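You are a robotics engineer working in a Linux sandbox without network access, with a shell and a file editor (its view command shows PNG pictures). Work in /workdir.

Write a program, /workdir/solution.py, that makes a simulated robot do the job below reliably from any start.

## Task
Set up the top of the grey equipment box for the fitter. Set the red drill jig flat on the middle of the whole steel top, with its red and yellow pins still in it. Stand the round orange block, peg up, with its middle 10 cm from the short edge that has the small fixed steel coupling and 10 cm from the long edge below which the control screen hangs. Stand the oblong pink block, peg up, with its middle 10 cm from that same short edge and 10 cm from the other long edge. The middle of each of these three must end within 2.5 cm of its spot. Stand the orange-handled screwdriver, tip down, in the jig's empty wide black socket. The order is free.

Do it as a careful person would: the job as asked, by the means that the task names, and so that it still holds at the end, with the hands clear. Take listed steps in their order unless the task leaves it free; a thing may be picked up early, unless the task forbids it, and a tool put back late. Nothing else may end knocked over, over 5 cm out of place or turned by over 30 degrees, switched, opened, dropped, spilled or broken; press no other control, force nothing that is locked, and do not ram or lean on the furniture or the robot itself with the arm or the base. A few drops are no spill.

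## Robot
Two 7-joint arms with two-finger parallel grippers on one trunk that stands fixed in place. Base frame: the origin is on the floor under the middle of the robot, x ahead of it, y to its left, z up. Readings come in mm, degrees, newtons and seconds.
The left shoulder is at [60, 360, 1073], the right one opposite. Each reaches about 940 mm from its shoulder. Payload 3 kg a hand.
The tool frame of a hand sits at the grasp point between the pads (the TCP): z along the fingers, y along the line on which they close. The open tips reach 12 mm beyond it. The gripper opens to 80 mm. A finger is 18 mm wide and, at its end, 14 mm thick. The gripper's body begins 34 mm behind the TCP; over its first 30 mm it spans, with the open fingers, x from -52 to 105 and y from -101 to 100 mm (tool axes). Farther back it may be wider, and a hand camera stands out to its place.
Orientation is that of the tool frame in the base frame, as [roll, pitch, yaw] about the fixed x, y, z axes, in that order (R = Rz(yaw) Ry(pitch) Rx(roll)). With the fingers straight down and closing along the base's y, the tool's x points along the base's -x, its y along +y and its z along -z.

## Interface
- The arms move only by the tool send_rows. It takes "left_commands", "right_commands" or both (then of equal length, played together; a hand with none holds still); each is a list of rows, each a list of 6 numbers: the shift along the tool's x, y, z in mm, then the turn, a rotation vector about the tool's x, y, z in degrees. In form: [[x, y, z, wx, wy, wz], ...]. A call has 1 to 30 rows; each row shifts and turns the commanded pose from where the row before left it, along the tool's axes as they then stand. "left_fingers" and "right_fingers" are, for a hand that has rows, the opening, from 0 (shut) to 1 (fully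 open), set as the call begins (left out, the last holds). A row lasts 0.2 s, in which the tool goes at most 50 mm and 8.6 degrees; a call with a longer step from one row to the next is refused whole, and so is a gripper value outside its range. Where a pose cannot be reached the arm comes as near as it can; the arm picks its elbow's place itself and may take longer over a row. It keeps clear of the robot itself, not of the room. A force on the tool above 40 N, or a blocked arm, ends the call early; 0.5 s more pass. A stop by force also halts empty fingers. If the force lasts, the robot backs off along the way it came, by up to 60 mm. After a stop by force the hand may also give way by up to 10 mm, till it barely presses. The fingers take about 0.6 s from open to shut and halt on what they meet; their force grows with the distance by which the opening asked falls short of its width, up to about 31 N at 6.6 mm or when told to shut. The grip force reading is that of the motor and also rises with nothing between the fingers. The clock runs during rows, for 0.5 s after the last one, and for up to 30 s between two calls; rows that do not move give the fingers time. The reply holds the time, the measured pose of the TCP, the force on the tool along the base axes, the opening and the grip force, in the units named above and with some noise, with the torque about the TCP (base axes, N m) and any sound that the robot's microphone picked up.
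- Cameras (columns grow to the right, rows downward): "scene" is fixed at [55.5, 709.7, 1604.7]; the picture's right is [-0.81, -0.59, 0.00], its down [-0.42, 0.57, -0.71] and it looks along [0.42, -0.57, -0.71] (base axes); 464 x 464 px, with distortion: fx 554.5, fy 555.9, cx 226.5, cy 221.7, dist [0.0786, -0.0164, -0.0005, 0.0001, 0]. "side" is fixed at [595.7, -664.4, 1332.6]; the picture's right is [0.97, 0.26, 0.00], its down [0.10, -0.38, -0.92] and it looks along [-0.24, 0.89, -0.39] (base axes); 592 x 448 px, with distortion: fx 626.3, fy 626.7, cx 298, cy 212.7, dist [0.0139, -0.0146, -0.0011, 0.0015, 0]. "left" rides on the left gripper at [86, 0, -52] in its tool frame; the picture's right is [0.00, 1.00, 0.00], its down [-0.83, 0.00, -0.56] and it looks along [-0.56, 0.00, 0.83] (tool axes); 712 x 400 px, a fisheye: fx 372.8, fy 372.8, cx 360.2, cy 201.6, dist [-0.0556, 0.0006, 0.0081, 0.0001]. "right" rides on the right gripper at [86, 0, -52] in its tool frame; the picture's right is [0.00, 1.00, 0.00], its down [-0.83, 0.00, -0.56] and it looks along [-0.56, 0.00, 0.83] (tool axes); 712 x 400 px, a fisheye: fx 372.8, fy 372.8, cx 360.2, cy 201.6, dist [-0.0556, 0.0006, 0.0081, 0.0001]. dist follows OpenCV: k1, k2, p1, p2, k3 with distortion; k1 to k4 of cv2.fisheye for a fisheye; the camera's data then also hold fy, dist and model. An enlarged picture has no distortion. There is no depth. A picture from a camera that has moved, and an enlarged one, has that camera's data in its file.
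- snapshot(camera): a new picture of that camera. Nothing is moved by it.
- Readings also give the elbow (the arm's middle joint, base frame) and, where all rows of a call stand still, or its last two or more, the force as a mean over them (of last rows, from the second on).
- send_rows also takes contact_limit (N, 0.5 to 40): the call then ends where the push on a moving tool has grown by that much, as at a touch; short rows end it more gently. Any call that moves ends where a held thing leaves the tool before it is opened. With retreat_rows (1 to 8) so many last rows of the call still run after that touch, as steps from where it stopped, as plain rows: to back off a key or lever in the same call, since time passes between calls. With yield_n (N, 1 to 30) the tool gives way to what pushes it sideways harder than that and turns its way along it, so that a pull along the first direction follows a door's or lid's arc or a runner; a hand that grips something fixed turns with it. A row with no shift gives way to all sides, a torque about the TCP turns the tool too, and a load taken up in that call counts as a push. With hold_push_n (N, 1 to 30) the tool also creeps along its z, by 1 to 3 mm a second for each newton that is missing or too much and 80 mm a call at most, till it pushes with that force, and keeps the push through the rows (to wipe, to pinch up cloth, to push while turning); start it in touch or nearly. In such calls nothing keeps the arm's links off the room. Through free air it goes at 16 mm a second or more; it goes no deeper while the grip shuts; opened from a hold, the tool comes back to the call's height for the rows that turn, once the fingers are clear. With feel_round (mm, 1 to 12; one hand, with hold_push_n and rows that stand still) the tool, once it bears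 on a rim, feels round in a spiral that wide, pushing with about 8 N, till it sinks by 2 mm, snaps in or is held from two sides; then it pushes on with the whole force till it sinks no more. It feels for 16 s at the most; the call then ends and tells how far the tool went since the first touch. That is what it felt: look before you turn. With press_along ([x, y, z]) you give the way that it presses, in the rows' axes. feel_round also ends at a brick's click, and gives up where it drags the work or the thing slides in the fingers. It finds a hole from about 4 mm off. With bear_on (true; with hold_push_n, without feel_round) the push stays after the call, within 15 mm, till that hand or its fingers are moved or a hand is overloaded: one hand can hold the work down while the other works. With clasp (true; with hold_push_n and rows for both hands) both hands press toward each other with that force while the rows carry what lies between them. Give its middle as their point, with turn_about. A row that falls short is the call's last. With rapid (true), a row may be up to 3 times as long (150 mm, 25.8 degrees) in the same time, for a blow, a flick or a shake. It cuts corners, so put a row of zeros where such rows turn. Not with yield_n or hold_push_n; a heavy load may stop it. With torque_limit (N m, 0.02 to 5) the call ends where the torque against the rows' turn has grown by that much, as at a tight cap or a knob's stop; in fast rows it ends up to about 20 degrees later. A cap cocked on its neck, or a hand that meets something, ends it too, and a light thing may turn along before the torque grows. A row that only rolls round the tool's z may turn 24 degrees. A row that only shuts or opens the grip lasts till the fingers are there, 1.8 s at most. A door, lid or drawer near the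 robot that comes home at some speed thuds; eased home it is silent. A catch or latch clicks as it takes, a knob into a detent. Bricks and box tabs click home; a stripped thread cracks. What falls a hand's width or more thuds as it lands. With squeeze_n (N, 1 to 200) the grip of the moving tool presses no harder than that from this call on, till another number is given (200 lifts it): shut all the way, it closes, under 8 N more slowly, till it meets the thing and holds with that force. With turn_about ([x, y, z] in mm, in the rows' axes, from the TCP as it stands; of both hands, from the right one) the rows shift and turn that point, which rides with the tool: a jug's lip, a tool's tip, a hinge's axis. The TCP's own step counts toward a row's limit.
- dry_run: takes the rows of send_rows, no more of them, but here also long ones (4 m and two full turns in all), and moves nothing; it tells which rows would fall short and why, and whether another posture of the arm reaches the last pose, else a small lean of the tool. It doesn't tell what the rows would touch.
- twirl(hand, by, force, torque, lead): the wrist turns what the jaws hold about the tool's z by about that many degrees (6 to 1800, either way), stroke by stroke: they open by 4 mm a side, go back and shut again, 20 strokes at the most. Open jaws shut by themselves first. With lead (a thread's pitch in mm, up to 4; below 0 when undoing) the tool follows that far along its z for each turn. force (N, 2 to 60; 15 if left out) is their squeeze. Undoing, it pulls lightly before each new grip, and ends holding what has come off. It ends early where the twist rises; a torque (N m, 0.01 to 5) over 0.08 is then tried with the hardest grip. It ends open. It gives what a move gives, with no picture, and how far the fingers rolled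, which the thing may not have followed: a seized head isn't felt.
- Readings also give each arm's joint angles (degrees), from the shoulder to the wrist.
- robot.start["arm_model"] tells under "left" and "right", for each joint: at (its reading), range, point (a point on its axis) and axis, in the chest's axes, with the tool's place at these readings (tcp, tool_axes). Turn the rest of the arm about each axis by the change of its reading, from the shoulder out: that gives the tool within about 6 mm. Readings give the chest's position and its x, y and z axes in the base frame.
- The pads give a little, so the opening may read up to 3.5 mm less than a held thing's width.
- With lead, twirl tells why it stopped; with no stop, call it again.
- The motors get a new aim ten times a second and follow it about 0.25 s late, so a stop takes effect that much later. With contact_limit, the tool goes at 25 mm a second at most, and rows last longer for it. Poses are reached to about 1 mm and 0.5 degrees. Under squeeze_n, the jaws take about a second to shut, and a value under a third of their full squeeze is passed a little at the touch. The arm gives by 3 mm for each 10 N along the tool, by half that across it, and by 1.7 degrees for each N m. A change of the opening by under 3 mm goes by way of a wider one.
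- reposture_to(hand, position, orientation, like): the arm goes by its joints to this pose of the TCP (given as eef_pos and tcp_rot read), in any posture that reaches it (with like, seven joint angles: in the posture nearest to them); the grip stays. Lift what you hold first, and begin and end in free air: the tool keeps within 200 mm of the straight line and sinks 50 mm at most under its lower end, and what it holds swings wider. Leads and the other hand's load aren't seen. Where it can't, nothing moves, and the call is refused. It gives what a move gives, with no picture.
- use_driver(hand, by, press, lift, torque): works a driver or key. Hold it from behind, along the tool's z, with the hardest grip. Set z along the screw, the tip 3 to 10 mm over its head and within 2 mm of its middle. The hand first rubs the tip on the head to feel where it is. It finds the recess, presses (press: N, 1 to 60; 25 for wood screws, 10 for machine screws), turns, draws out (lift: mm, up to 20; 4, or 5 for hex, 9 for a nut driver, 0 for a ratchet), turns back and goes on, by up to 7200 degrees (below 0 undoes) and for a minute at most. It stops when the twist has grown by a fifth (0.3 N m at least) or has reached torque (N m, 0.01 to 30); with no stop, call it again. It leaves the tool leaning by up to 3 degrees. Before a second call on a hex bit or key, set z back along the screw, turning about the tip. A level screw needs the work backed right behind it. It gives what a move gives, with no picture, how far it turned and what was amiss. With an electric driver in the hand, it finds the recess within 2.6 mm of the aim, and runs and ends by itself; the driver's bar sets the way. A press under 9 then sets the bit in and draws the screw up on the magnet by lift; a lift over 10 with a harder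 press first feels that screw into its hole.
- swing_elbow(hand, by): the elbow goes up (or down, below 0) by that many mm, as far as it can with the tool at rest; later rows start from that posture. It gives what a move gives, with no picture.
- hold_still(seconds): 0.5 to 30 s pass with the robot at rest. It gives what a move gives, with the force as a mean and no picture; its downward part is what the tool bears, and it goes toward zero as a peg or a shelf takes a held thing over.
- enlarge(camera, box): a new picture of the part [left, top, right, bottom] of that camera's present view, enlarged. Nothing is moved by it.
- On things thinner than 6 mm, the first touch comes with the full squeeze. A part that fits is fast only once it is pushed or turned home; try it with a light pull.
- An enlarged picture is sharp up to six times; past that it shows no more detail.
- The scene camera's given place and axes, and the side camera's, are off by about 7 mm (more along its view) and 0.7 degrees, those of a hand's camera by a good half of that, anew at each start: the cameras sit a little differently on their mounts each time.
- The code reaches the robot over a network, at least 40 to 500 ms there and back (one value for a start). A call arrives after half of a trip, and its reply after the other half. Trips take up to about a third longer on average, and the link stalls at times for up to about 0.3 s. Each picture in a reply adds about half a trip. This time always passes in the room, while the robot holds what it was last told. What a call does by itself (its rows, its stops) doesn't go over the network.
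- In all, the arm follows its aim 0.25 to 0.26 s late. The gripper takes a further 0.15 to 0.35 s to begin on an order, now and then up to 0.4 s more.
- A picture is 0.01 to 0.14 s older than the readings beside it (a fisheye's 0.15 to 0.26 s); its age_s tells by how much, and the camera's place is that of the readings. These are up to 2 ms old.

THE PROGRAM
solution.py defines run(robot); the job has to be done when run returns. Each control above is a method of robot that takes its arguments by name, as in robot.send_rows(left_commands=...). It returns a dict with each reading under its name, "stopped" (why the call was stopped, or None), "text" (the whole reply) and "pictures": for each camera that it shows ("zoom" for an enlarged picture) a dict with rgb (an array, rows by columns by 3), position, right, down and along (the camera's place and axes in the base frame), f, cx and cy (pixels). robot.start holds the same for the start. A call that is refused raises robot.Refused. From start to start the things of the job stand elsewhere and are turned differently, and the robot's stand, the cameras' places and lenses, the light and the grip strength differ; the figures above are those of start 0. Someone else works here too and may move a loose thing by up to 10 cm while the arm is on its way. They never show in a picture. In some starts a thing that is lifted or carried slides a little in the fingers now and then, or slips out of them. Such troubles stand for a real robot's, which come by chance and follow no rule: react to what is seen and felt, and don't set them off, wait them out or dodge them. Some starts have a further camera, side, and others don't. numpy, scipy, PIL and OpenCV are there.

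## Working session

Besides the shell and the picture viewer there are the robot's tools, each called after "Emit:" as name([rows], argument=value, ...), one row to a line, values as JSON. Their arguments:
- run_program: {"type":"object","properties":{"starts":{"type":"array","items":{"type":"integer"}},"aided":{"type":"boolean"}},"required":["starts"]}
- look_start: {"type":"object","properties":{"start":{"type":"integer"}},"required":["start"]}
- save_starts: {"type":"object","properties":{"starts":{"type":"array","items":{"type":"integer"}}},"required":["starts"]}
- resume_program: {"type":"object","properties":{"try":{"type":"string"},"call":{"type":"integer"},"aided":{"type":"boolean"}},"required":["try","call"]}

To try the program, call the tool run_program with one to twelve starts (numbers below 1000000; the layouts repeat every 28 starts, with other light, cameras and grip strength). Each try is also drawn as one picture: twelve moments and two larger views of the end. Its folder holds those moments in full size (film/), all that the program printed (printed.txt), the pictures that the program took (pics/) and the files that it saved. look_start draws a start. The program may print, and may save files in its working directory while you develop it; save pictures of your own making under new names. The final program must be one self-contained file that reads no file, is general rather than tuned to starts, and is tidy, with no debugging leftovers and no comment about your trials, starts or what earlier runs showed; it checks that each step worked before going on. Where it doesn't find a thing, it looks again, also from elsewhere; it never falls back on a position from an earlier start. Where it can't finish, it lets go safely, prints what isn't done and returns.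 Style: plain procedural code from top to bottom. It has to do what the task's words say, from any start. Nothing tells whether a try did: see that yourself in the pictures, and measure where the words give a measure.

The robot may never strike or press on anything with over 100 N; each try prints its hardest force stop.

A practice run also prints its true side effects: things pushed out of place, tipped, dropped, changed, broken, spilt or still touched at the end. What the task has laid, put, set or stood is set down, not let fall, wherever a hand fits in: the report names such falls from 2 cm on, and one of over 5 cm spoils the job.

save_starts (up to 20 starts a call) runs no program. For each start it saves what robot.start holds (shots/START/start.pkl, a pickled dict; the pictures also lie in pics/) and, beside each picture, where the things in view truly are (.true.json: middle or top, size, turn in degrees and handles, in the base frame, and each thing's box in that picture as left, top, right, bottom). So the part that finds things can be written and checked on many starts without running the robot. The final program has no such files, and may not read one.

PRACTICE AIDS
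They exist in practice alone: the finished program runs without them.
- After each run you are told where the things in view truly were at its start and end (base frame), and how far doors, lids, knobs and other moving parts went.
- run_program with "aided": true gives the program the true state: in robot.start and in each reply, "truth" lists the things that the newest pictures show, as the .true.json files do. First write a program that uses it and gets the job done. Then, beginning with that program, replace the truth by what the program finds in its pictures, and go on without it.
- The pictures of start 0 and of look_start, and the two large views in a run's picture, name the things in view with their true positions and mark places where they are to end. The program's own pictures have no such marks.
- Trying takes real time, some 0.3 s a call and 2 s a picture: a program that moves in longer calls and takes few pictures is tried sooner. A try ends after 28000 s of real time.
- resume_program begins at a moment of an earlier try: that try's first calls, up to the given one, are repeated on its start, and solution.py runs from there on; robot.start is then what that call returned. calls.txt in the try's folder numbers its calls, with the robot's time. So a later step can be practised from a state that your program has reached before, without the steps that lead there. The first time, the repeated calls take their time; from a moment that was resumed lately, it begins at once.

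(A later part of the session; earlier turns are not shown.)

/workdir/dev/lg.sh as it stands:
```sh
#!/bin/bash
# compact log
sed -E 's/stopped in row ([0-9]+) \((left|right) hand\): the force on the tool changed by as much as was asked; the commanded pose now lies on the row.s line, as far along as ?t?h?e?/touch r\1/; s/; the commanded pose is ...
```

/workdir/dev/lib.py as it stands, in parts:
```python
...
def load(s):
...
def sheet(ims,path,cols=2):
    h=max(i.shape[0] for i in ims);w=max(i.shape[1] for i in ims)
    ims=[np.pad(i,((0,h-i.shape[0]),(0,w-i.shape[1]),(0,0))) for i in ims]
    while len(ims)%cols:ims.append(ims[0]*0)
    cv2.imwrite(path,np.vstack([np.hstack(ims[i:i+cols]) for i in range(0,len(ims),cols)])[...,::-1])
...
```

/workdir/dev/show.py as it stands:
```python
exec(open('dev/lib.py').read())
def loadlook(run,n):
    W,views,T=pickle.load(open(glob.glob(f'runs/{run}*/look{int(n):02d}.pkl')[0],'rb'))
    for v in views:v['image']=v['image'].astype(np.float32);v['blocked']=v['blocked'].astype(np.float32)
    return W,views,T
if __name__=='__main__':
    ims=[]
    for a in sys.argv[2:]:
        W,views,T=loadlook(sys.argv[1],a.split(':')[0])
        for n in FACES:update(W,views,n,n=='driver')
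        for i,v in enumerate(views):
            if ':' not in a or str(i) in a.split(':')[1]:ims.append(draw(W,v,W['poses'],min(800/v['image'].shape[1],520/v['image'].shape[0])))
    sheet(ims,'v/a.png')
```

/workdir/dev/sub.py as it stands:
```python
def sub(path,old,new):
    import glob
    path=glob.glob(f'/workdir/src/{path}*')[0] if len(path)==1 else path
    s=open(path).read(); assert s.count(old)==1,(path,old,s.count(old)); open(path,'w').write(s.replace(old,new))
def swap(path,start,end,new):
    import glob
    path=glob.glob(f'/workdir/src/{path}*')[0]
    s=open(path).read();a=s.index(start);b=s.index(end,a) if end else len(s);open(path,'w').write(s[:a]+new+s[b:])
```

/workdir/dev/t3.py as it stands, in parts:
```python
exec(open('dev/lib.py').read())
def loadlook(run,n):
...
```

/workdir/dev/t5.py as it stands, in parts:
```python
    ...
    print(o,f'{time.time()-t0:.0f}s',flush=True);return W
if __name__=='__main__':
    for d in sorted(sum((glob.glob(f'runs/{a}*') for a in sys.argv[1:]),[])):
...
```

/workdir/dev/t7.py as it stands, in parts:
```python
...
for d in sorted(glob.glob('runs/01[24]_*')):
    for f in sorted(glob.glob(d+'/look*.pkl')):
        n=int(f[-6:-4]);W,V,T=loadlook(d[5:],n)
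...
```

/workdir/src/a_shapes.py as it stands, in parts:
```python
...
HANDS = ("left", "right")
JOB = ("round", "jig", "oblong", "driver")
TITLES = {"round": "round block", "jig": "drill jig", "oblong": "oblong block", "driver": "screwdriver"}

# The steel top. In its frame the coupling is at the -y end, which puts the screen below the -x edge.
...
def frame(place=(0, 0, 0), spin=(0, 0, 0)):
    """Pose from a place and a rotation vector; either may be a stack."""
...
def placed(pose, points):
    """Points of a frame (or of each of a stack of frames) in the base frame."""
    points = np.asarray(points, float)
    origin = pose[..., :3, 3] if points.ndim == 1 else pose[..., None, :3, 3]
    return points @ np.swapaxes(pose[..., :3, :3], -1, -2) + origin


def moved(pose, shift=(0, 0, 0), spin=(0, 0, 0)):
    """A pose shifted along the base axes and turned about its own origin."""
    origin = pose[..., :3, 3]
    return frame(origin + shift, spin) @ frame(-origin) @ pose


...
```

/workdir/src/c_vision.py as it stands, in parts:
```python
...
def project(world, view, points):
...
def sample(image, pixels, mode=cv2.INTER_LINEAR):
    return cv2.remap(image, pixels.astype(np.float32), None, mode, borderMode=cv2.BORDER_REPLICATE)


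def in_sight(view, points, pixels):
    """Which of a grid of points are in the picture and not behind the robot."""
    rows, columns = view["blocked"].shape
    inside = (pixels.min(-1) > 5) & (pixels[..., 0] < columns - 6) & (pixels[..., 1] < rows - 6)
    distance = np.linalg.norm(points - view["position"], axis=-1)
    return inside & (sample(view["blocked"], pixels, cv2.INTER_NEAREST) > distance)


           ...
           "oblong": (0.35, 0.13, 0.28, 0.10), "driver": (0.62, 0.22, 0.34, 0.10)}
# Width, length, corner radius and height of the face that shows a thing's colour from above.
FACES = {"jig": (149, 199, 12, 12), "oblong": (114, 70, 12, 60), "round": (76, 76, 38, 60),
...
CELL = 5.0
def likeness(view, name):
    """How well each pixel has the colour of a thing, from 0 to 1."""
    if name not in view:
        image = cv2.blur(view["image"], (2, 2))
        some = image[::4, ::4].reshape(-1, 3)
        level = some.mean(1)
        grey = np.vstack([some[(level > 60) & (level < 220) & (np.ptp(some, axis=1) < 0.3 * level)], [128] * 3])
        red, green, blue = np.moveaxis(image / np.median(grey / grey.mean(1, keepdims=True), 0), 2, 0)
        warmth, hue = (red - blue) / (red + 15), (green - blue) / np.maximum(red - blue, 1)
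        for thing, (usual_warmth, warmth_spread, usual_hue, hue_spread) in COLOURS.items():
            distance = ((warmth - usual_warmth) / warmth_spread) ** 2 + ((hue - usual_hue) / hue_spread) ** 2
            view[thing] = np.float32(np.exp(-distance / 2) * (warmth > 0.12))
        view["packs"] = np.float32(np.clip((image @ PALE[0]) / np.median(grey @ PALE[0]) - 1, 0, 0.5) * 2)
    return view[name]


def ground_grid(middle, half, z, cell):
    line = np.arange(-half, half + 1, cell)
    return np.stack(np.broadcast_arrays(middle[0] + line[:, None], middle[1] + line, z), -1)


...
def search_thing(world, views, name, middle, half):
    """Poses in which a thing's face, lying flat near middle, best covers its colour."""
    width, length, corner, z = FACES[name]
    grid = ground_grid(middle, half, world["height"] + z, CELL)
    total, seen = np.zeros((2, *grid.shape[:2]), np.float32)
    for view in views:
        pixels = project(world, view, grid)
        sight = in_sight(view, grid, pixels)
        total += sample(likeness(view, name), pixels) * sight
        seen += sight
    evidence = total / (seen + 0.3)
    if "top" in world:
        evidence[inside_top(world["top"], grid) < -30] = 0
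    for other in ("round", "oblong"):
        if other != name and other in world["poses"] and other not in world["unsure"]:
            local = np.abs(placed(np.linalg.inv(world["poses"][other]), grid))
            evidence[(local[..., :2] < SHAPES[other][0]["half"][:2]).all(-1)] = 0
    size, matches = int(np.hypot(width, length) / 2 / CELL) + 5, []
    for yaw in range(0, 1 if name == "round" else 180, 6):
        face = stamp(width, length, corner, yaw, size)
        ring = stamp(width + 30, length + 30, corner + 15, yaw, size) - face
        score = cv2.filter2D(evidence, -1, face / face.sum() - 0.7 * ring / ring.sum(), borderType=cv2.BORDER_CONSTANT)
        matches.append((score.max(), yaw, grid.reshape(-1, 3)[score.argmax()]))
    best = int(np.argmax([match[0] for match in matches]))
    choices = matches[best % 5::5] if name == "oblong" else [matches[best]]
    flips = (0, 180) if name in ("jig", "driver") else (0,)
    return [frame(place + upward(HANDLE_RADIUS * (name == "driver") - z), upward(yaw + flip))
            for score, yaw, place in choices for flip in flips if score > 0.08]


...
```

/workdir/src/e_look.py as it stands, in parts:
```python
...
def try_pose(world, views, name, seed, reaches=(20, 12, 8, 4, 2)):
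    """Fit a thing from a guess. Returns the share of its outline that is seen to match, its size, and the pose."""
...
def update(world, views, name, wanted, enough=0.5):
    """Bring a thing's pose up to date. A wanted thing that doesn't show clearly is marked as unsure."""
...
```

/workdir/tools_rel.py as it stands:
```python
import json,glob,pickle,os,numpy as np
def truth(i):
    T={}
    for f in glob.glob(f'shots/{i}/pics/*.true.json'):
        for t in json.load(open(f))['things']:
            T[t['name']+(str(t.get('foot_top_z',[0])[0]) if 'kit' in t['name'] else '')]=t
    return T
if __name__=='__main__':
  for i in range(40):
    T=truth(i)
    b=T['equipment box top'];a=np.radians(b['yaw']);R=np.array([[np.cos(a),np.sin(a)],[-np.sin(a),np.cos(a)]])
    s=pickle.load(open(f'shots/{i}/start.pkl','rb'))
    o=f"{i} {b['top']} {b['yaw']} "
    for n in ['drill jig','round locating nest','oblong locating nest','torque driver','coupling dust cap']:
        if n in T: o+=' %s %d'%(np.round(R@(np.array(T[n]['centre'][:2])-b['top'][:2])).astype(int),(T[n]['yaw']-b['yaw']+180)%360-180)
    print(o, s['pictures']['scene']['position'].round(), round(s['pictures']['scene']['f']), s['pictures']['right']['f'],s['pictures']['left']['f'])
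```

View /workdir/v/a.png

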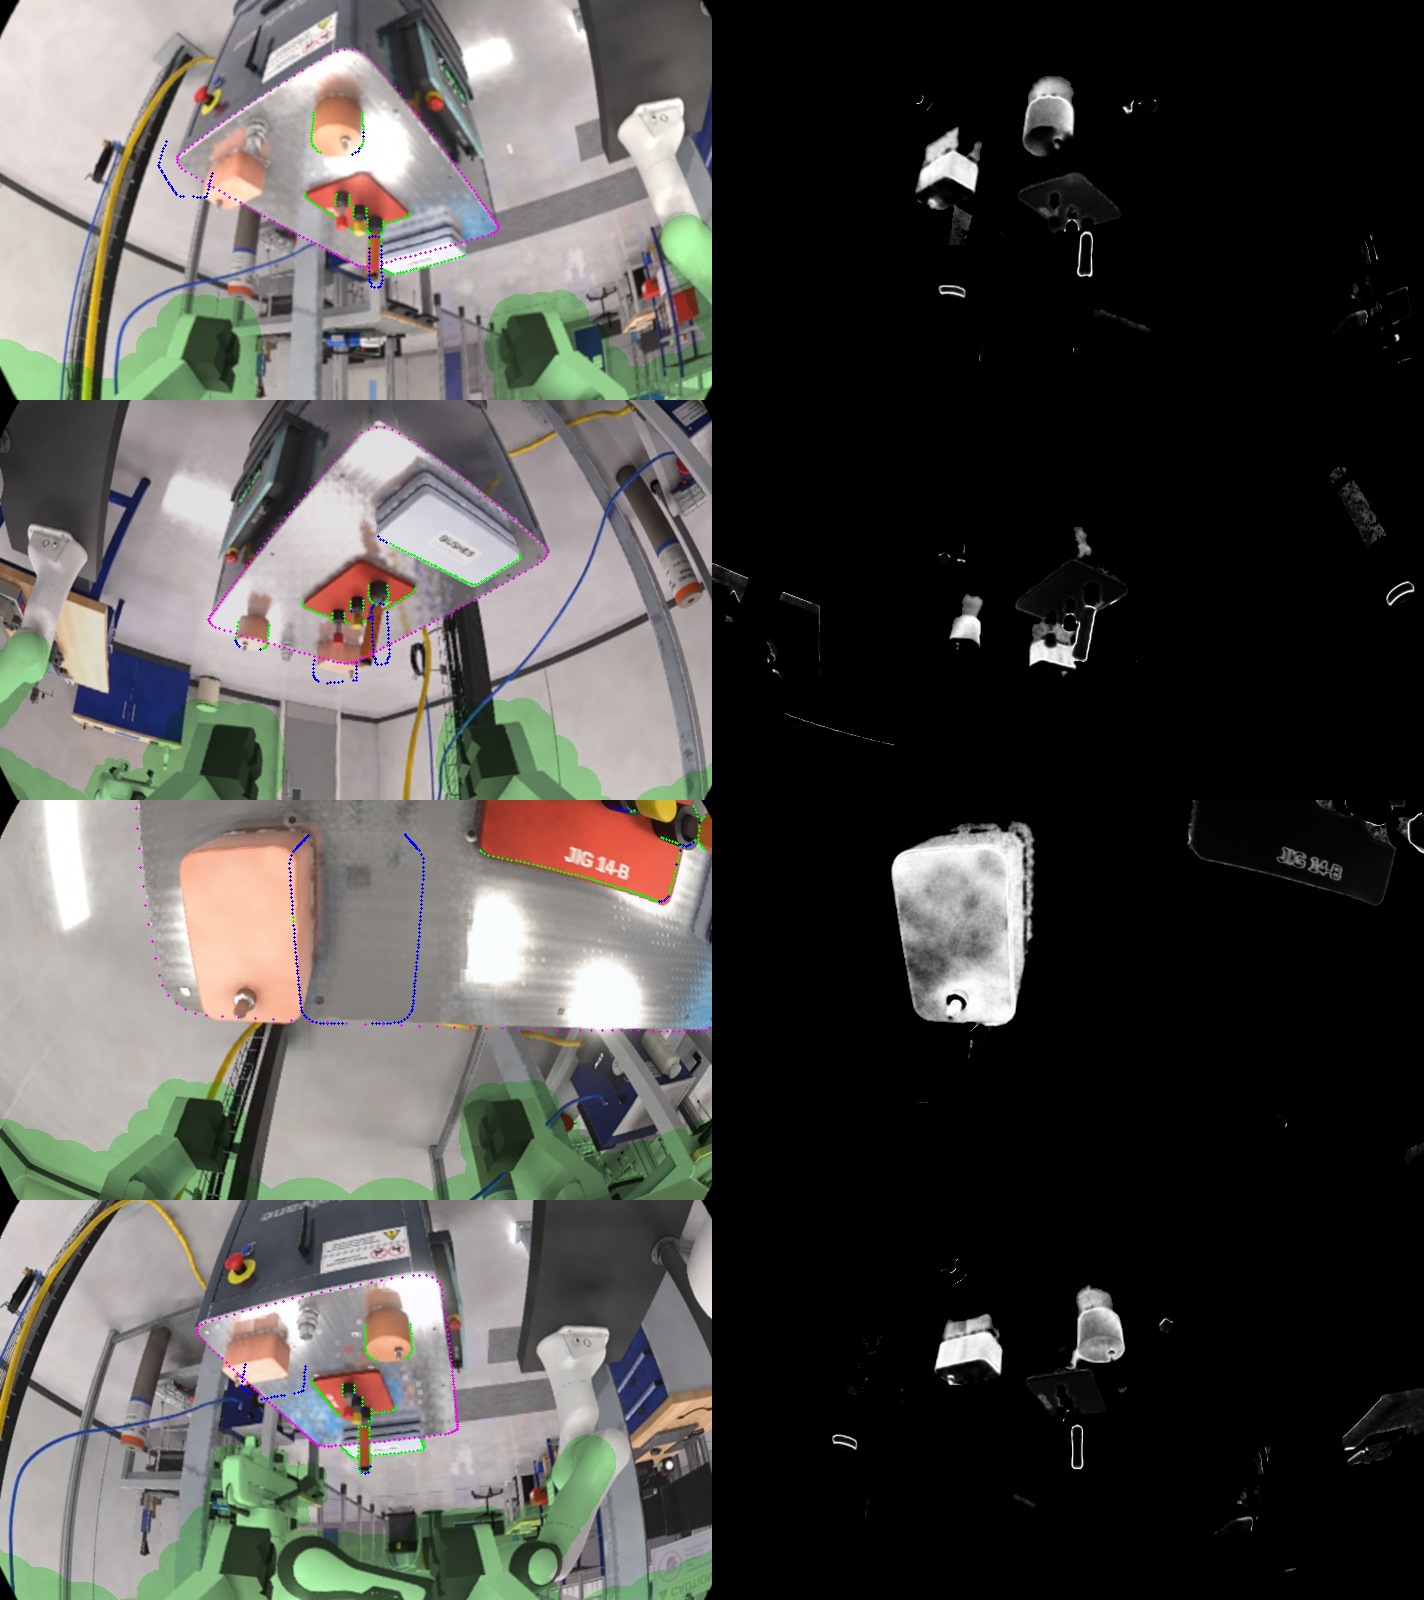

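```bash
cd /workdir; export OMP_NUM_THREADS=1 OPENBLAS_NUM_THREADS=1; cat > dev/t8.py <<'E'
exec(open('dev/show.py').read().split("if __name__")[0])
ims=[]
for run,n in [('015_start135',28),('015_start120',27)]:
    W,V,T=loadlook(run,n)
    grid=ground_grid(W['poses']['oblong'][:3,3],220,W['height']+60,CELL)
    row=[]
    for v in V:
        px=project(W,v,grid);s=in_sight(v,grid,px);e=sample(likeness(v,'oblong'),px)
        im=np.uint8(np.dstack([e*255,e*255*s,~s*80]))
        c=(np.array(T['oblong']['centre'][:2])-grid[0,0,:2])/CELL
        im=cv2.resize(im,None,fx=3,fy=3);cv2.circle(im,(int(c[1]*3),int(c[0]*3)),3,(255,0,255),-1)
        row.append(im)
    print([v['camera'] for v in V])
    ims+=row+[row[0]*0]*(3-len(row))
    print([ (s[:3,3]) for s in search_thing(W,V,'oblong',W['poses']['oblong'][:3,3],220)])
sheet(ims,'v/a.png',3)
E
python dev/t8.py
```

```text
['scene', 'right', 'left']
[array([884.25, -85.15, 866.38]), array([884.25, -80.15, 866.38]), array([879.25, -75.15, 866.38]), array([874.25, -70.15, 866.38]), array([854.25, -75.15, 866.38]), array([ 889.25, -100.15,  866.38])]
['left', 'right']
[array([686.1 , -66.43, 865.59]), array([676.1 , -41.43, 865.59]), array([671.1 , -61.43, 865.59]), array([671.1 , -61.43, 865.59]), array([696.1 , -36.43, 865.59]), array([691.1 , -56.43, 865.59])]
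```

View /workdir/v/a.png

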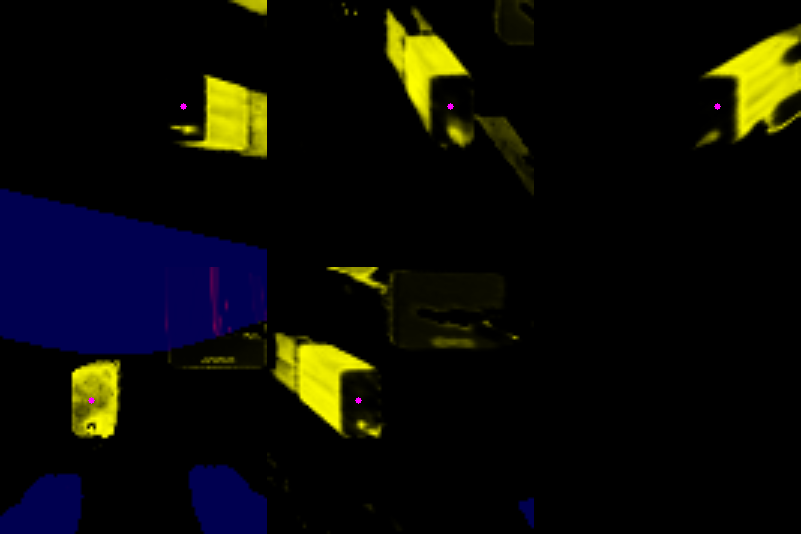

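```bash
cd /workdir; export OMP_NUM_THREADS=1 OPENBLAS_NUM_THREADS=1; cat dev/t6.py; cat > dev/t9.py <<'E'
exec(open('dev/show.py').read().split("if __name__")[0])
import matplotlib; matplotlib.use('Agg')
import matplotlib.pyplot as plt
rows={n:[] for n in('oblong','round','jig')}
for d in sorted(glob.glob('runs/01[245]_*')):
    fs=sorted(glob.glob(d+'/look*.pkl'))
    for f in fs[9::2]:
        W,V,T=loadlook(d[5:]+'',int(f[-6:-4])) if len(glob.glob(d+'*'))==1 else (None,[],None)
        for v in V:
            image=cv2.blur(v['image'],(2,2));some=image[::4,::4].reshape(-1,3);level=some.mean(1)
            grey=np.vstack([some[(level>60)&(level<220)&(np.ptp(some,axis=1)<0.3*level)],[128]*3]);wb=np.median(grey/grey.mean(1,keepdims=True),0)
            for n in rows:
                if n not in T or (W['holding'] and n in W['holding'][1]):continue
                P=frame([*T[n]['centre'][:2],866],[0,0,T[n]['yaw']])
                pts=placed(P,{'oblong':[[x,y,60] for x in(-20,0,20) for y in(-15,0,15)],'round':[[x,y,60] for x in(-18,0,18) for y in(-18,0,18)],'jig':[[x,y,12] for x in(-55,55) for y in(-70,-30,30,70)]}[n])[None]
                px=project(W,v,pts)
                if in_sight(v,pts,px).all():
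                    c=np.median(sample(image,px)[0],0);r,g,b=c/wb
                    rows[n].append([*c,(r-b)/(r+15),(g-b)/max(r-b,1)])
fig,ax=plt.subplots(2,3,figsize=(15,9))
for i,n in enumerate(rows):
    a=np.array(rows[n]);s=ax[0,i].scatter(a[:,3],a[:,4],c=a[:,0],s=8,cmap='jet');ax[0,i].set_title(n);ax[0,i].set_xlim(0,.8);ax[0,i].set_ylim(-.1,1);plt.colorbar(s)
    ax[1,i].scatter(a[:,0],a[:,4],c=np.clip(a[:,:3]/255,0,1),s=8);ax[1,i].set_ylim(-.1,1)
plt.tight_layout();plt.savefig('v/a.png',dpi=70)
E
python dev/t9.py
```

```text
# finding things from scratch with few views
src=open('dev/t5.py').read();exec(src[:src.rindex("if __name__")])
import re
for d in sorted(sum((glob.glob(f'runs/{a}*') for a in sys.argv[1:]),[])):
    run=d[5:];first=int(re.search(r'look (\d+)',open(d+'/log.txt').read())[1])
    W0,V10,_=loadlook(run,first);W0.update(pickle.load(open(d+'/recal.pkl','rb')));W0['holding']=None
    L=[loadlook(run,n) for n in range(1,first)];V=sum((l[1] for l in L),[]);T=L[-1][2]
    nc=len(L[0][1]);fixed=[v for v in V if v['camera'] not in HANDS];o=run+' '
    for tag,vs in (('all',V),('parked',V[:nc]),('wide',[V[nc],V[-4]]),('pre',V10)):
        o+=f'| {tag} '
        for n in ('round','jig','oblong','driver','packs'):
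            W=dict(W0,poses=dict(W0['poses']),unsure={n});true=W['poses'].pop(n)
            if tag=='pre':
                if n!='round':continue
                W['unsure']=set();W['poses'][n]=moved(true,[50,-60,0])
            update(W,vs,n,True)
            if n in W['unsure']:o+=f'{n}? '
            else:
                e=np.linalg.norm((W['poses'][n]-true)[:2,3]);y=abs((azimuth(W['poses'][n][:3,1])-azimuth(true[:3,1])+90)%180-90) if n in('oblong','packs') else abs((azimuth(W['poses'][n][:3,1])-azimuth(true[:3,1])+180)%360-180)
                if e>5 or y>5 and n!='round':o+=f'{n}!{e:.0f}/{y:.0f} '
    print(o,flush=True)Traceback (most recent call last):
  File "/workdir/dev/t9.py", line 2, in <module>
    import matplotlib; matplotlib.use('Agg')
    ^^^^^^^^^^^^^^^^^
ModuleNotFoundError: No module named 'matplotlib'
```

View /workdir/v/a.png

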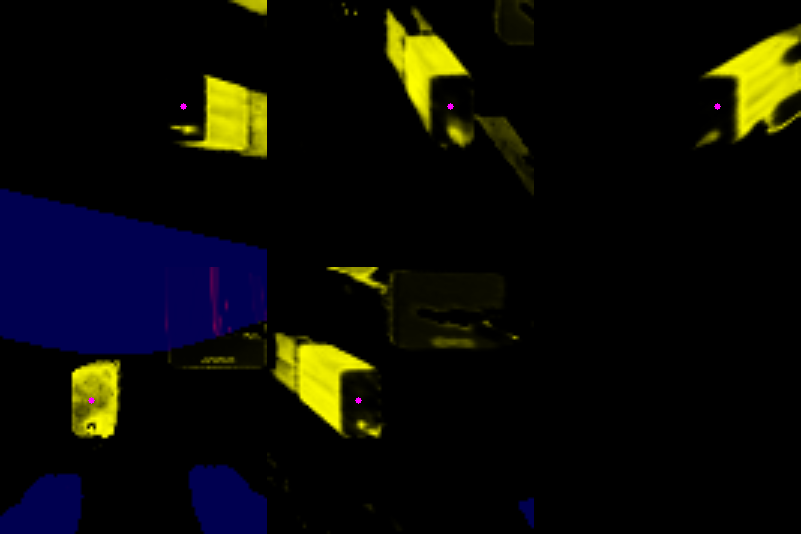

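```bash
cd /workdir; export OMP_NUM_THREADS=1 OPENBLAS_NUM_THREADS=1; python - <<'E'
s=open('dev/t9.py').read()
s=s.replace("import matplotlib; matplotlib.use('Agg')\nimport matplotlib.pyplot as plt\n","")
s=s[:s.index('fig,ax')]+'''
pickle.dump(rows,open('/tmp/rows.pkl','wb'))
for n in rows:
    a=np.array(rows[n]);a=a[a[:,3]>.03];print(n,len(a))
    for lo,hi in(0,180),(180,220),(220,240),(240,248),(248,253),(253,256):
        b=a[(a[:,0]>=lo)&(a[:,0]<hi)]
        if len(b):print('  red',lo,hi,len(b),'warm',np.percentile(b[:,3],[2,10,50,90,98]),'hue',np.percentile(b[:,4],[2,10,50,90,98]))
'''
open('dev/t9.py','w').write(s)
E
python dev/t9.py
```

```text
oblong 232
  red 0 180 6 warm [0.36 0.37 0.42 0.67 0.68] hue [0.06 0.15 0.27 0.32 0.34]
  red 180 220 52 warm [0.11 0.29 0.36 0.41 0.42] hue [0.23 0.25 0.28 0.31 0.35]
  red 220 240 58 warm [0.08 0.15 0.35 0.39 0.41] hue [0.24 0.26 0.29 0.45 0.59]
  red 240 248 27 warm [0.08 0.11 0.33 0.37 0.39] hue [0.26 0.27 0.32 0.53 0.6 ]
  red 248 253 17 warm [0.06 0.12 0.23 0.37 0.4 ] hue [0.26 0.27 0.35 0.55 0.6 ]
  red 253 256 72 warm [0.05 0.1  0.27 0.34 0.37] hue [0.29 0.3  0.4  0.71 1.08]
round 236
  red 0 180 27 warm [0.43 0.44 0.5  0.59 0.71] hue [0.32 0.32 0.34 0.52 0.76]
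  red 180 220 94 warm [0.29 0.39 0.48 0.51 0.52] hue [0.31 0.33 0.36 0.37 0.39]
  red 220 240 59 warm [0.09 0.19 0.42 0.49 0.5 ] hue [0.32 0.34 0.36 0.4  0.65]
  red 240 248 14 warm [0.15 0.16 0.34 0.46 0.48] hue [0.26 0.31 0.37 0.5  0.51]
  red 248 253 11 warm [0.11 0.13 0.25 0.45 0.46] hue [0.37 0.38 0.41 0.49 0.63]
  red 253 256 31 warm [0.06 0.1  0.22 0.39 0.42] hue [0.36 0.42 0.5  0.92 1.45]
jig 213
  red 0 180 78 warm [0.51 0.54 0.57 0.63 0.67] hue [0.06 0.08 0.09 0.15 0.21]
  red 180 220 88 warm [0.46 0.53 0.58 0.66 0.67] hue [0.08 0.09 0.11 0.14 0.17]
  red 220 240 38 warm [0.43 0.49 0.56 0.62 0.64] hue [0.09 0.1  0.11 0.16 0.19]
  red 240 248 4 warm [0.41 0.43 0.55 0.62 0.63] hue [0.1  0.1  0.11 0.13 0.13]
  red 248 253 1 warm [0.48 0.48 0.48 0.48 0.48] hue [0.12 0.12 0.12 0.12 0.12]
  red 253 256 4 warm [0.34 0.35 0.41 0.46 0.47] hue [0.1  0.1  0.1  0.11 0.11]
```

```bash
cd /workdir; python - <<'E'
import pickle,numpy as np
np.set_printoptions(precision=2,suppress=True)
rows=pickle.load(open('/tmp/rows.pkl','rb'))
for n in ('oblong','round'):
    a=np.array(rows[n]);print(n,len(a),(a[:,3]<.03).sum());a=a[a[:,3]>.03]
    for lo,hi in(0,150),(150,170),(170,185),(185,200),(200,215),(215,230),(230,245),(245,256):
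        b=a[(a[:,1]>=lo)&(a[:,1]<hi)]
        if len(b):print('  green',lo,hi,len(b),'warm',np.percentile(b[:,3],[2,10,50,90,98]),'hue',np.percentile(b[:,4],[2,10,50,90,98]))
E
```

```text
oblong 236 4
  green 0 150 37 warm [0.33 0.35 0.39 0.42 0.67] hue [0.17 0.26 0.28 0.3  0.33]
  green 150 170 45 warm [0.3  0.32 0.36 0.39 0.41] hue [0.24 0.25 0.28 0.31 0.32]
  green 170 185 40 warm [0.1  0.25 0.35 0.37 0.38] hue [0.22 0.25 0.29 0.32 0.44]
  green 185 200 32 warm [0.25 0.26 0.32 0.35 0.37] hue [0.26 0.27 0.32 0.37 0.39]
  green 200 215 33 warm [0.15 0.19 0.27 0.3  0.31] hue [0.32 0.33 0.4  0.46 0.55]
  green 215 230 21 warm [0.11 0.11 0.18 0.22 0.24] hue [0.37 0.41 0.52 0.57 0.6 ]
  green 230 245 20 warm [0.05 0.05 0.1  0.17 0.21] hue [0.39 0.43 0.63 0.84 1.02]
  green 245 256 4 warm [0.04 0.04 0.08 0.14 0.16] hue [0.56 0.58 0.86 1.1  1.11]
round 239 3
  green 0 150 118 warm [0.39 0.43 0.48 0.51 0.63] hue [0.31 0.32 0.36 0.38 0.62]
  green 150 170 45 warm [0.33 0.36 0.44 0.49 0.49] hue [0.31 0.33 0.36 0.38 0.39]
  green 170 185 20 warm [0.25 0.26 0.39 0.42 0.44] hue [0.32 0.33 0.37 0.43 0.44]
  green 185 200 12 warm [0.15 0.23 0.3  0.43 0.44] hue [0.31 0.32 0.37 0.44 0.46]
  green 200 215 13 warm [0.1  0.17 0.28 0.31 0.31] hue [0.37 0.41 0.47 0.54 0.65]
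  green 215 230 13 warm [0.08 0.11 0.2  0.22 0.25] hue [0.34 0.39 0.49 0.65 0.71]
  green 230 245 11 warm [0.1  0.1  0.15 0.17 0.18] hue [0.45 0.48 0.66 0.92 0.95]
  green 245 256 4 warm [0.04 0.05 0.09 0.15 0.16] hue [0.64 0.64 1.   1.52 1.57]
```

```bash
cd /workdir; export OMP_NUM_THREADS=1 OPENBLAS_NUM_THREADS=1; cat > dev/t10.py <<'E'
# displaced old pose: is the thing found again?
exec(open('dev/lib.py').read())
from multiprocessing import Pool
names=sys.argv[1].split(',')
def one(f):
    W0,V,T=pickle.load(open(f,'rb'));out=[]
    if 'top' not in W0 or not T:return out
    V=[dict(v,image=v['image'].astype(np.float32),blocked=v['blocked'].astype(np.float32)) for v in V]
    rng=np.random.default_rng(int(f[-6:-4]))
    for n in names:
        if W0['holding'] and n in W0['holding'][1] or n=='driver' and T[n]['tilt']>10:continue
        true=frame([*T[n]['centre'][:2],W0['height']],[0,0,T[n]['yaw']])
        if n=='driver':true=true@frame([0,-25.2,13])
        W=dict(W0,poses=dict(W0['poses']),unsure=set())
        r=try_pose(W,V,n,true,(4,2))
        if r[1]<80:continue
        a=rng.uniform(0,6.3);W['poses'][n]=moved(true,np.array([np.cos(a),np.sin(a),0])*rng.uniform(30,100),[0,0,rng.uniform(-20,20)])
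        update(W,V,n,True)
        e=np.linalg.norm((W['poses'][n]-true)[:2,3])
        out.append((f[5:-4],n,'lost' if n in W['unsure'] else 'ok' if e<8 else 'WRONG',round(r[0],2),r[1],round(e)))
    return out
if __name__=='__main__':
    fs=sum((sorted(glob.glob(d+'/look*.pkl'))[9::int(sys.argv[2])] for d in sorted(sum((glob.glob(f'runs/{a}_*') for a in sys.argv[3:]),[]))),[])
    R=sum(Pool(2).map(one,fs,1),[])
    import collections
    print(sorted(collections.Counter((r[1],r[2]) for r in R).items()))
    print(' '.join(f'{r[0][4:].replace("start","").replace("/look",":")} {r[1][:3]} {r[2]} {r[3]}/{r[4]} e{r[5]};' for r in R if r[2]!='ok'))
E
time python dev/t10.py round,oblong 2 014 015
python - <<'E'
exec(open('dev/sub.py').read())
sub('c','''            distance = ((warmth - usual_warmth) / warmth_spread) ** 2 + ((hue - usual_hue) / hue_spread) ** 2
            view[thing] = np.float32(np.exp(-distance / 2) * (warmth > 0.12))
''','''            glare = np.clip((image[..., 1] - 180) / 65, 0, 1) * (thing in BLOCKS)
            cold = (warmth - usual_warmth * (1 - glare) - GLARE_WARMTH * glare) / (warmth_spread * (1 - glare / 2))
            odd = (hue - usual_hue * (1 - glare) - GLARE_HUE * glare) / (hue_spread * (1 + 1.5 * glare))
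            view[thing] = np.float32(np.exp(-(cold ** 2 + odd ** 2) / 2) * (warmth > 0.12 - 0.08 * glare))
''')
sub('c','''# Width, length, corner radius and height of the face''','''GLARE_WARMTH, GLARE_HUE = 0.09, 0.7  # what the blocks fade to where they glare
# Width, length, corner radius and height of the face''')
sub('c','for other in ("round", "oblong"):','for other in BLOCKS:')
sub('a','JOB = ("round", "jig", "oblong", "driver")\n','JOB = ("round", "jig", "oblong", "driver")\nBLOCKS = ("round", "oblong")\n')
E
time python dev/t10.py round,oblong 2 014 015
```

```text
[(('oblong', 'lost'), 5), (('oblong', 'ok'), 34), (('round', 'lost'), 4), (('round', 'ok'), 31)]
62:18 rou lost 0.85/91 e80; 62:20 rou lost 0.57/83 e62; 63:22 rou lost 0.51/124 e44; 78:20 obl lost 0.7/143 e59; 120:40 obl lost 0.82/91 e79; 126:22 obl lost 0.85/119 e44; 135:18 obl lost 0.69/167 e80; 135:24 rou lost 0.77/81 e58; 135:28 obl lost 0.73/88 e92;
[(('oblong', 'ok'), 39), (('round', 'lost'), 5), (('round', 'ok'), 30)]
62:18 rou lost 0.85/91 e80; 62:20 rou lost 0.57/83 e62; 63:22 rou lost 0.51/124 e44; 78:18 rou lost 0.88/93 e80; 125:30 rou lost 0.74/92 e60;
real	0m28.776s
user	0m29.157s
sys	0m24.230s

real	0m17.608s
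user	0m30.811s
sys	0m2.752s
```

```bash
cd /workdir; export OMP_NUM_THREADS=1 OPENBLAS_NUM_THREADS=1; cat > dev/t8.py <<'E'
exec(open('dev/show.py').read().split("if __name__")[0])
ims=[]
for run,n in [('014_start62',18),('014_start78',18),('015_start125',30)]:
    W,V,T=loadlook(run,n)
    grid=ground_grid(W['poses']['round'][:3,3],220,W['height']+60,CELL)
    row=[]
    for v in V:
        px=project(W,v,grid);s=in_sight(v,grid,px);e=sample(likeness(v,'round'),px)
        im=np.uint8(np.dstack([e*255,e*255*s,~s*80]))
        c=(np.array(T['round']['centre'][:2])-grid[0,0,:2])/CELL
        im=cv2.resize(im,None,fx=2.5,fy=2.5);cv2.circle(im,(int(c[1]*2.5),int(c[0]*2.5)),3,(255,0,255),-1)
        row.append(im)
    ims+=row+[row[0]*0]*(4-len(row))
    print(T['round']['centre'],[ (s[:3,3]) for s in search_thing(W,V,'round',W['poses']['round'][:3,3],220)])
sheet(ims,'v/a.png',4)
E
python dev/t8.py; dev/lg.sh 015_start125 200 | tail -32 | sed -E 's/ \| .*(driver \[[^]]*\]( tilt[0-9]+)?).*/ | \1/' | cut -c1-175
```

```text
[428.0, 74.0, 907.0] [array([432.58, 124.99, 865.56])]
[461.0, -156.0, 907.0] [array([ 381.26, -247.  ,  866.9 ])]
[429.0, -105.0, 907.0] [array([ 359.31, -199.23,  866.07])]
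[234s/324] seat False
[236s/331] look 24 ['driver'] True jig:0.91/258 oblong:0.77/86 round:0.57/13 driver:0.89/241 packs:0.43/87>0.43/87 | driver [0.2 -4.8 0.2] tilt87
[236s/331] tip [0.3 0.5 59.5] 0.30818903521631724
[242s/337] stop right touch r9 [551.2 206.1 1014.1] [0.4, 0.5, 0.0] [0.03, -0.01, 0.03] 29.7
[243s/339] seat False
[244s/348] look 25 ['driver'] True jig:0.92/252 oblong:0.62/87>0.68/89 round:0.57/13 driver:0.89/238 packs:0.39/91>0.39/91 | driver [0.5 -4.3 0.1]
[244s/348] tip [-0. 0.6 58.4] 0.22199856206889818
[251s/356] stop right touch r8 [550.4 205.7 1013.8] [0.9, -0.3, 0.1] [-0.01, -0.02, -0.01] 29.7
[252s/357] seat False
[254s/364] look 26 ['driver'] True jig:0.92/255 oblong:0.79/88 round:0.58/14 driver:0.88/239 packs:0.43/88>0.43/88 | driver [0.1 -4.9 0.2] tilt87
[254s/364] tip [0.2 -0.5 60.5] 0.4796340283761436
[267s/380] stop right touch r14 [402.4 114.6 882.5] [0.0, -0.2, -0.4] [0.09, 0.05, 0.01] 29.7
[268s/381] fingers right 53.7 -> 53.3 0.1 [0.8, 0.3, 0.2]
[272s/388] look 27 ['driver'] True jig:0.75/211 oblong:0.46/25 round:0.00/2 driver:0.92/209 packs:0.64/122>0.64/122 | driver [0.4 1.1 0.1]
[272s/393] plan_stand 22
[272s/393] PLAN driver left h-90 t-27 at[402.4 113.4 884. ] c22 az-130 lev27 camDN
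[286s/407] look 28 ['driver'] True jig:0.93/256 oblong:0.77/42 round:0.77/33 driver:0.94/227 packs:0.48/15 | driver [-0.8 0.6 0.1]
[296s/413] reach True [-0.4 -0.8 -0.6] [-0.3 0.3 -0.1]
[298s/415] fingers left 0 -> 29.5 36.7 [-1.2, -0.7, 0.3]
[299s/418] look 29 ['driver'] True jig:0.33/5 oblong:0.00/0 round:0.00/0 driver:0.88/92 packs:0.00/0 | driver [-0.7 1.1 0.1]
[299s/418] plan_stand 11
[305s/432] look 30 ['driver'] True jig:0.82/73 oblong:0.00/0 round:0.75/90 driver:0.89/339 packs:0.00/0 | driver [-2.9 0. -0. ] tilt90
[305s/432] tip [-152.1 -94.5 60.3] 1.2797498097299453
[305s/432] plan_stand 6
[311s/444] look 31 ['driver'] True jig:0.94/345 oblong:0.57/50 round:0.51/41 driver:0.91/394 packs:0.53/108>0.53/108 | driver [-1.6 -0.7 0.4] tilt89
[311s/444] tip [0.8 1.9 58.7] 0.8606599389180484
[325s/457] stop left touch r12 [554.7 206.8 974.7] [-0.2, -0.2, 1.1] [-0.04, -0.02, 0.04] 29.5
[325s/457] seat True
[326s/458] fingers left 53.5 -> 53.6 0.1 [-1.0, 0.5, 0.1]
[335s/476] look 32 ('round', 'jig', 'oblong', 'driver') True jig:0.91/175 oblong:0.77/72>0.77/72 round:0.82/74 driver:0.88/128 packs:0.63/169>0.63/169 | jig [-0.8 -0.5] oblong
[335s/476] tip [-0.1 -0.9 -0.9] 2.833291720487352
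[338s/481] END
```

View /workdir/v/a.png

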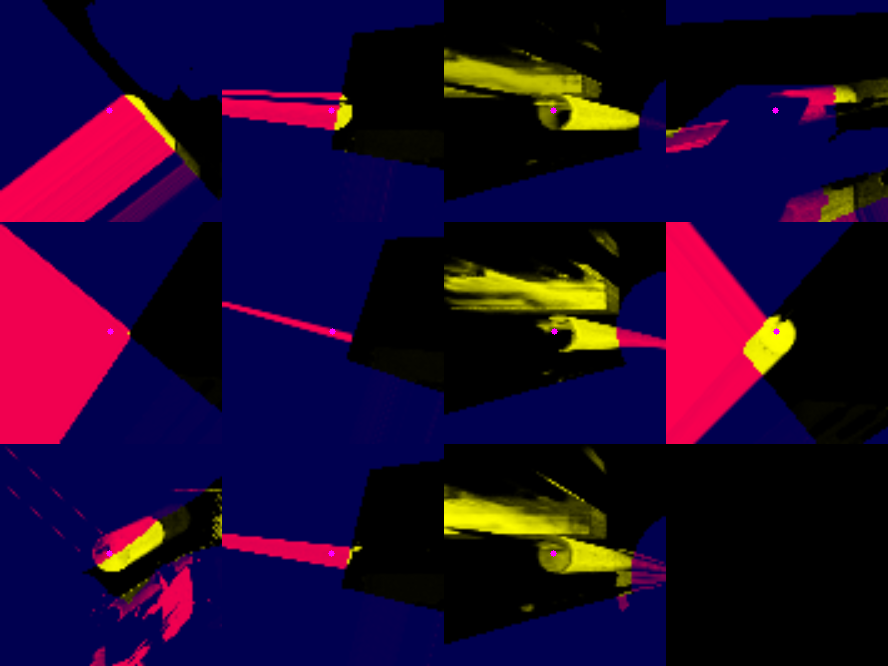

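```bash
cd /workdir; export OMP_NUM_THREADS=1 OPENBLAS_NUM_THREADS=1; dev/lg.sh 015_start125 300 | sed -n '25,42p' | sed -E 's/ \| (jig \[[^]]*\]).*(driver \[[^]]*\]( tilt[0-9]+)?).*/ | \1 \2/' | cut -c1-195; python dev/show.py 015_start125 24
```

```text
[173s/234] fingers left 80.0 -> 79.6 0.0 [-1.2, 1.2, -0.1]
[177s/240] look 18 ['oblong'] True jig:0.89/86 oblong:0.83/194 round:0.77/33 driver:0.78/45 packs:0.73/41 | jig [-0.7 -3.5] driver [-0.8 1.1 0.1]
[177s/244] plan_stand 21
[177s/244] PLAN driver right h90 t27 at[403.3 113.4 884. ] c21 az-10 lev27 camUP
[192s/257] look 19 ['driver'] True jig:0.91/212 oblong:0.51/25 round:0.00/2 driver:0.91/210 packs:0.67/123 | jig [-0.4 -0.9] driver [0.1 1.5 0.1]
[201s/266] reach True [0.7 -0.8 -0.3] [0.1 -0.1 -0.1]
[203s/268] fingers right 0 -> 29.7 37.3 [-0.8, 0.7, -0.2]
[204s/272] look 20 ['driver'] True jig:0.80/46 oblong:0.00/0 round:0.00/0 driver:0.78/196>0.88/195 packs:0.00/0 | jig [-0.4 -0.9] driver [0.5 -1.4 -3.6]
[204s/273] plan_stand 12
[211s/289] look 21 ['driver'] True jig:0.78/122 oblong:0.85/58 round:0.52/98>0.52/98 driver:0.90/272 packs:0.00/0 | jig [-0.4 1.2] driver [0. 0.1 0.7] tilt85
[211s/289] tip [-149.5 -87.9 58.1] 2.8229092890005014
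[211s/289] plan_stand 13
[218s/302] look 22 ['driver'] True jig:0.92/218 oblong:0.66/97 round:0.70/23 driver:0.89/227 packs:0.43/96>0.43/96 | jig [0.2 -1.4] driver [1. -4.7 0.3] tilt88
[218s/302] tip [-0.9 -6.6 58.8] 2.886601138974827
[224s/309] stop right touch r9 [550.7 206.4 1013.9] [0.3, -0.3, -0.1] [0.05, -0.05, 0.0] 29.7
[226s/310] seat False
[227s/318] look 23 ['driver'] True jig:0.91/261 oblong:0.81/86 round:0.55/12 driver:0.88/245 packs:0.45/93>0.45/93 | jig [0. -2.2] driver [0.7 -4.4 0.8] tilt86
[227s/318] tip [0.6 2.5 59.1] 0.5610257479121685
```

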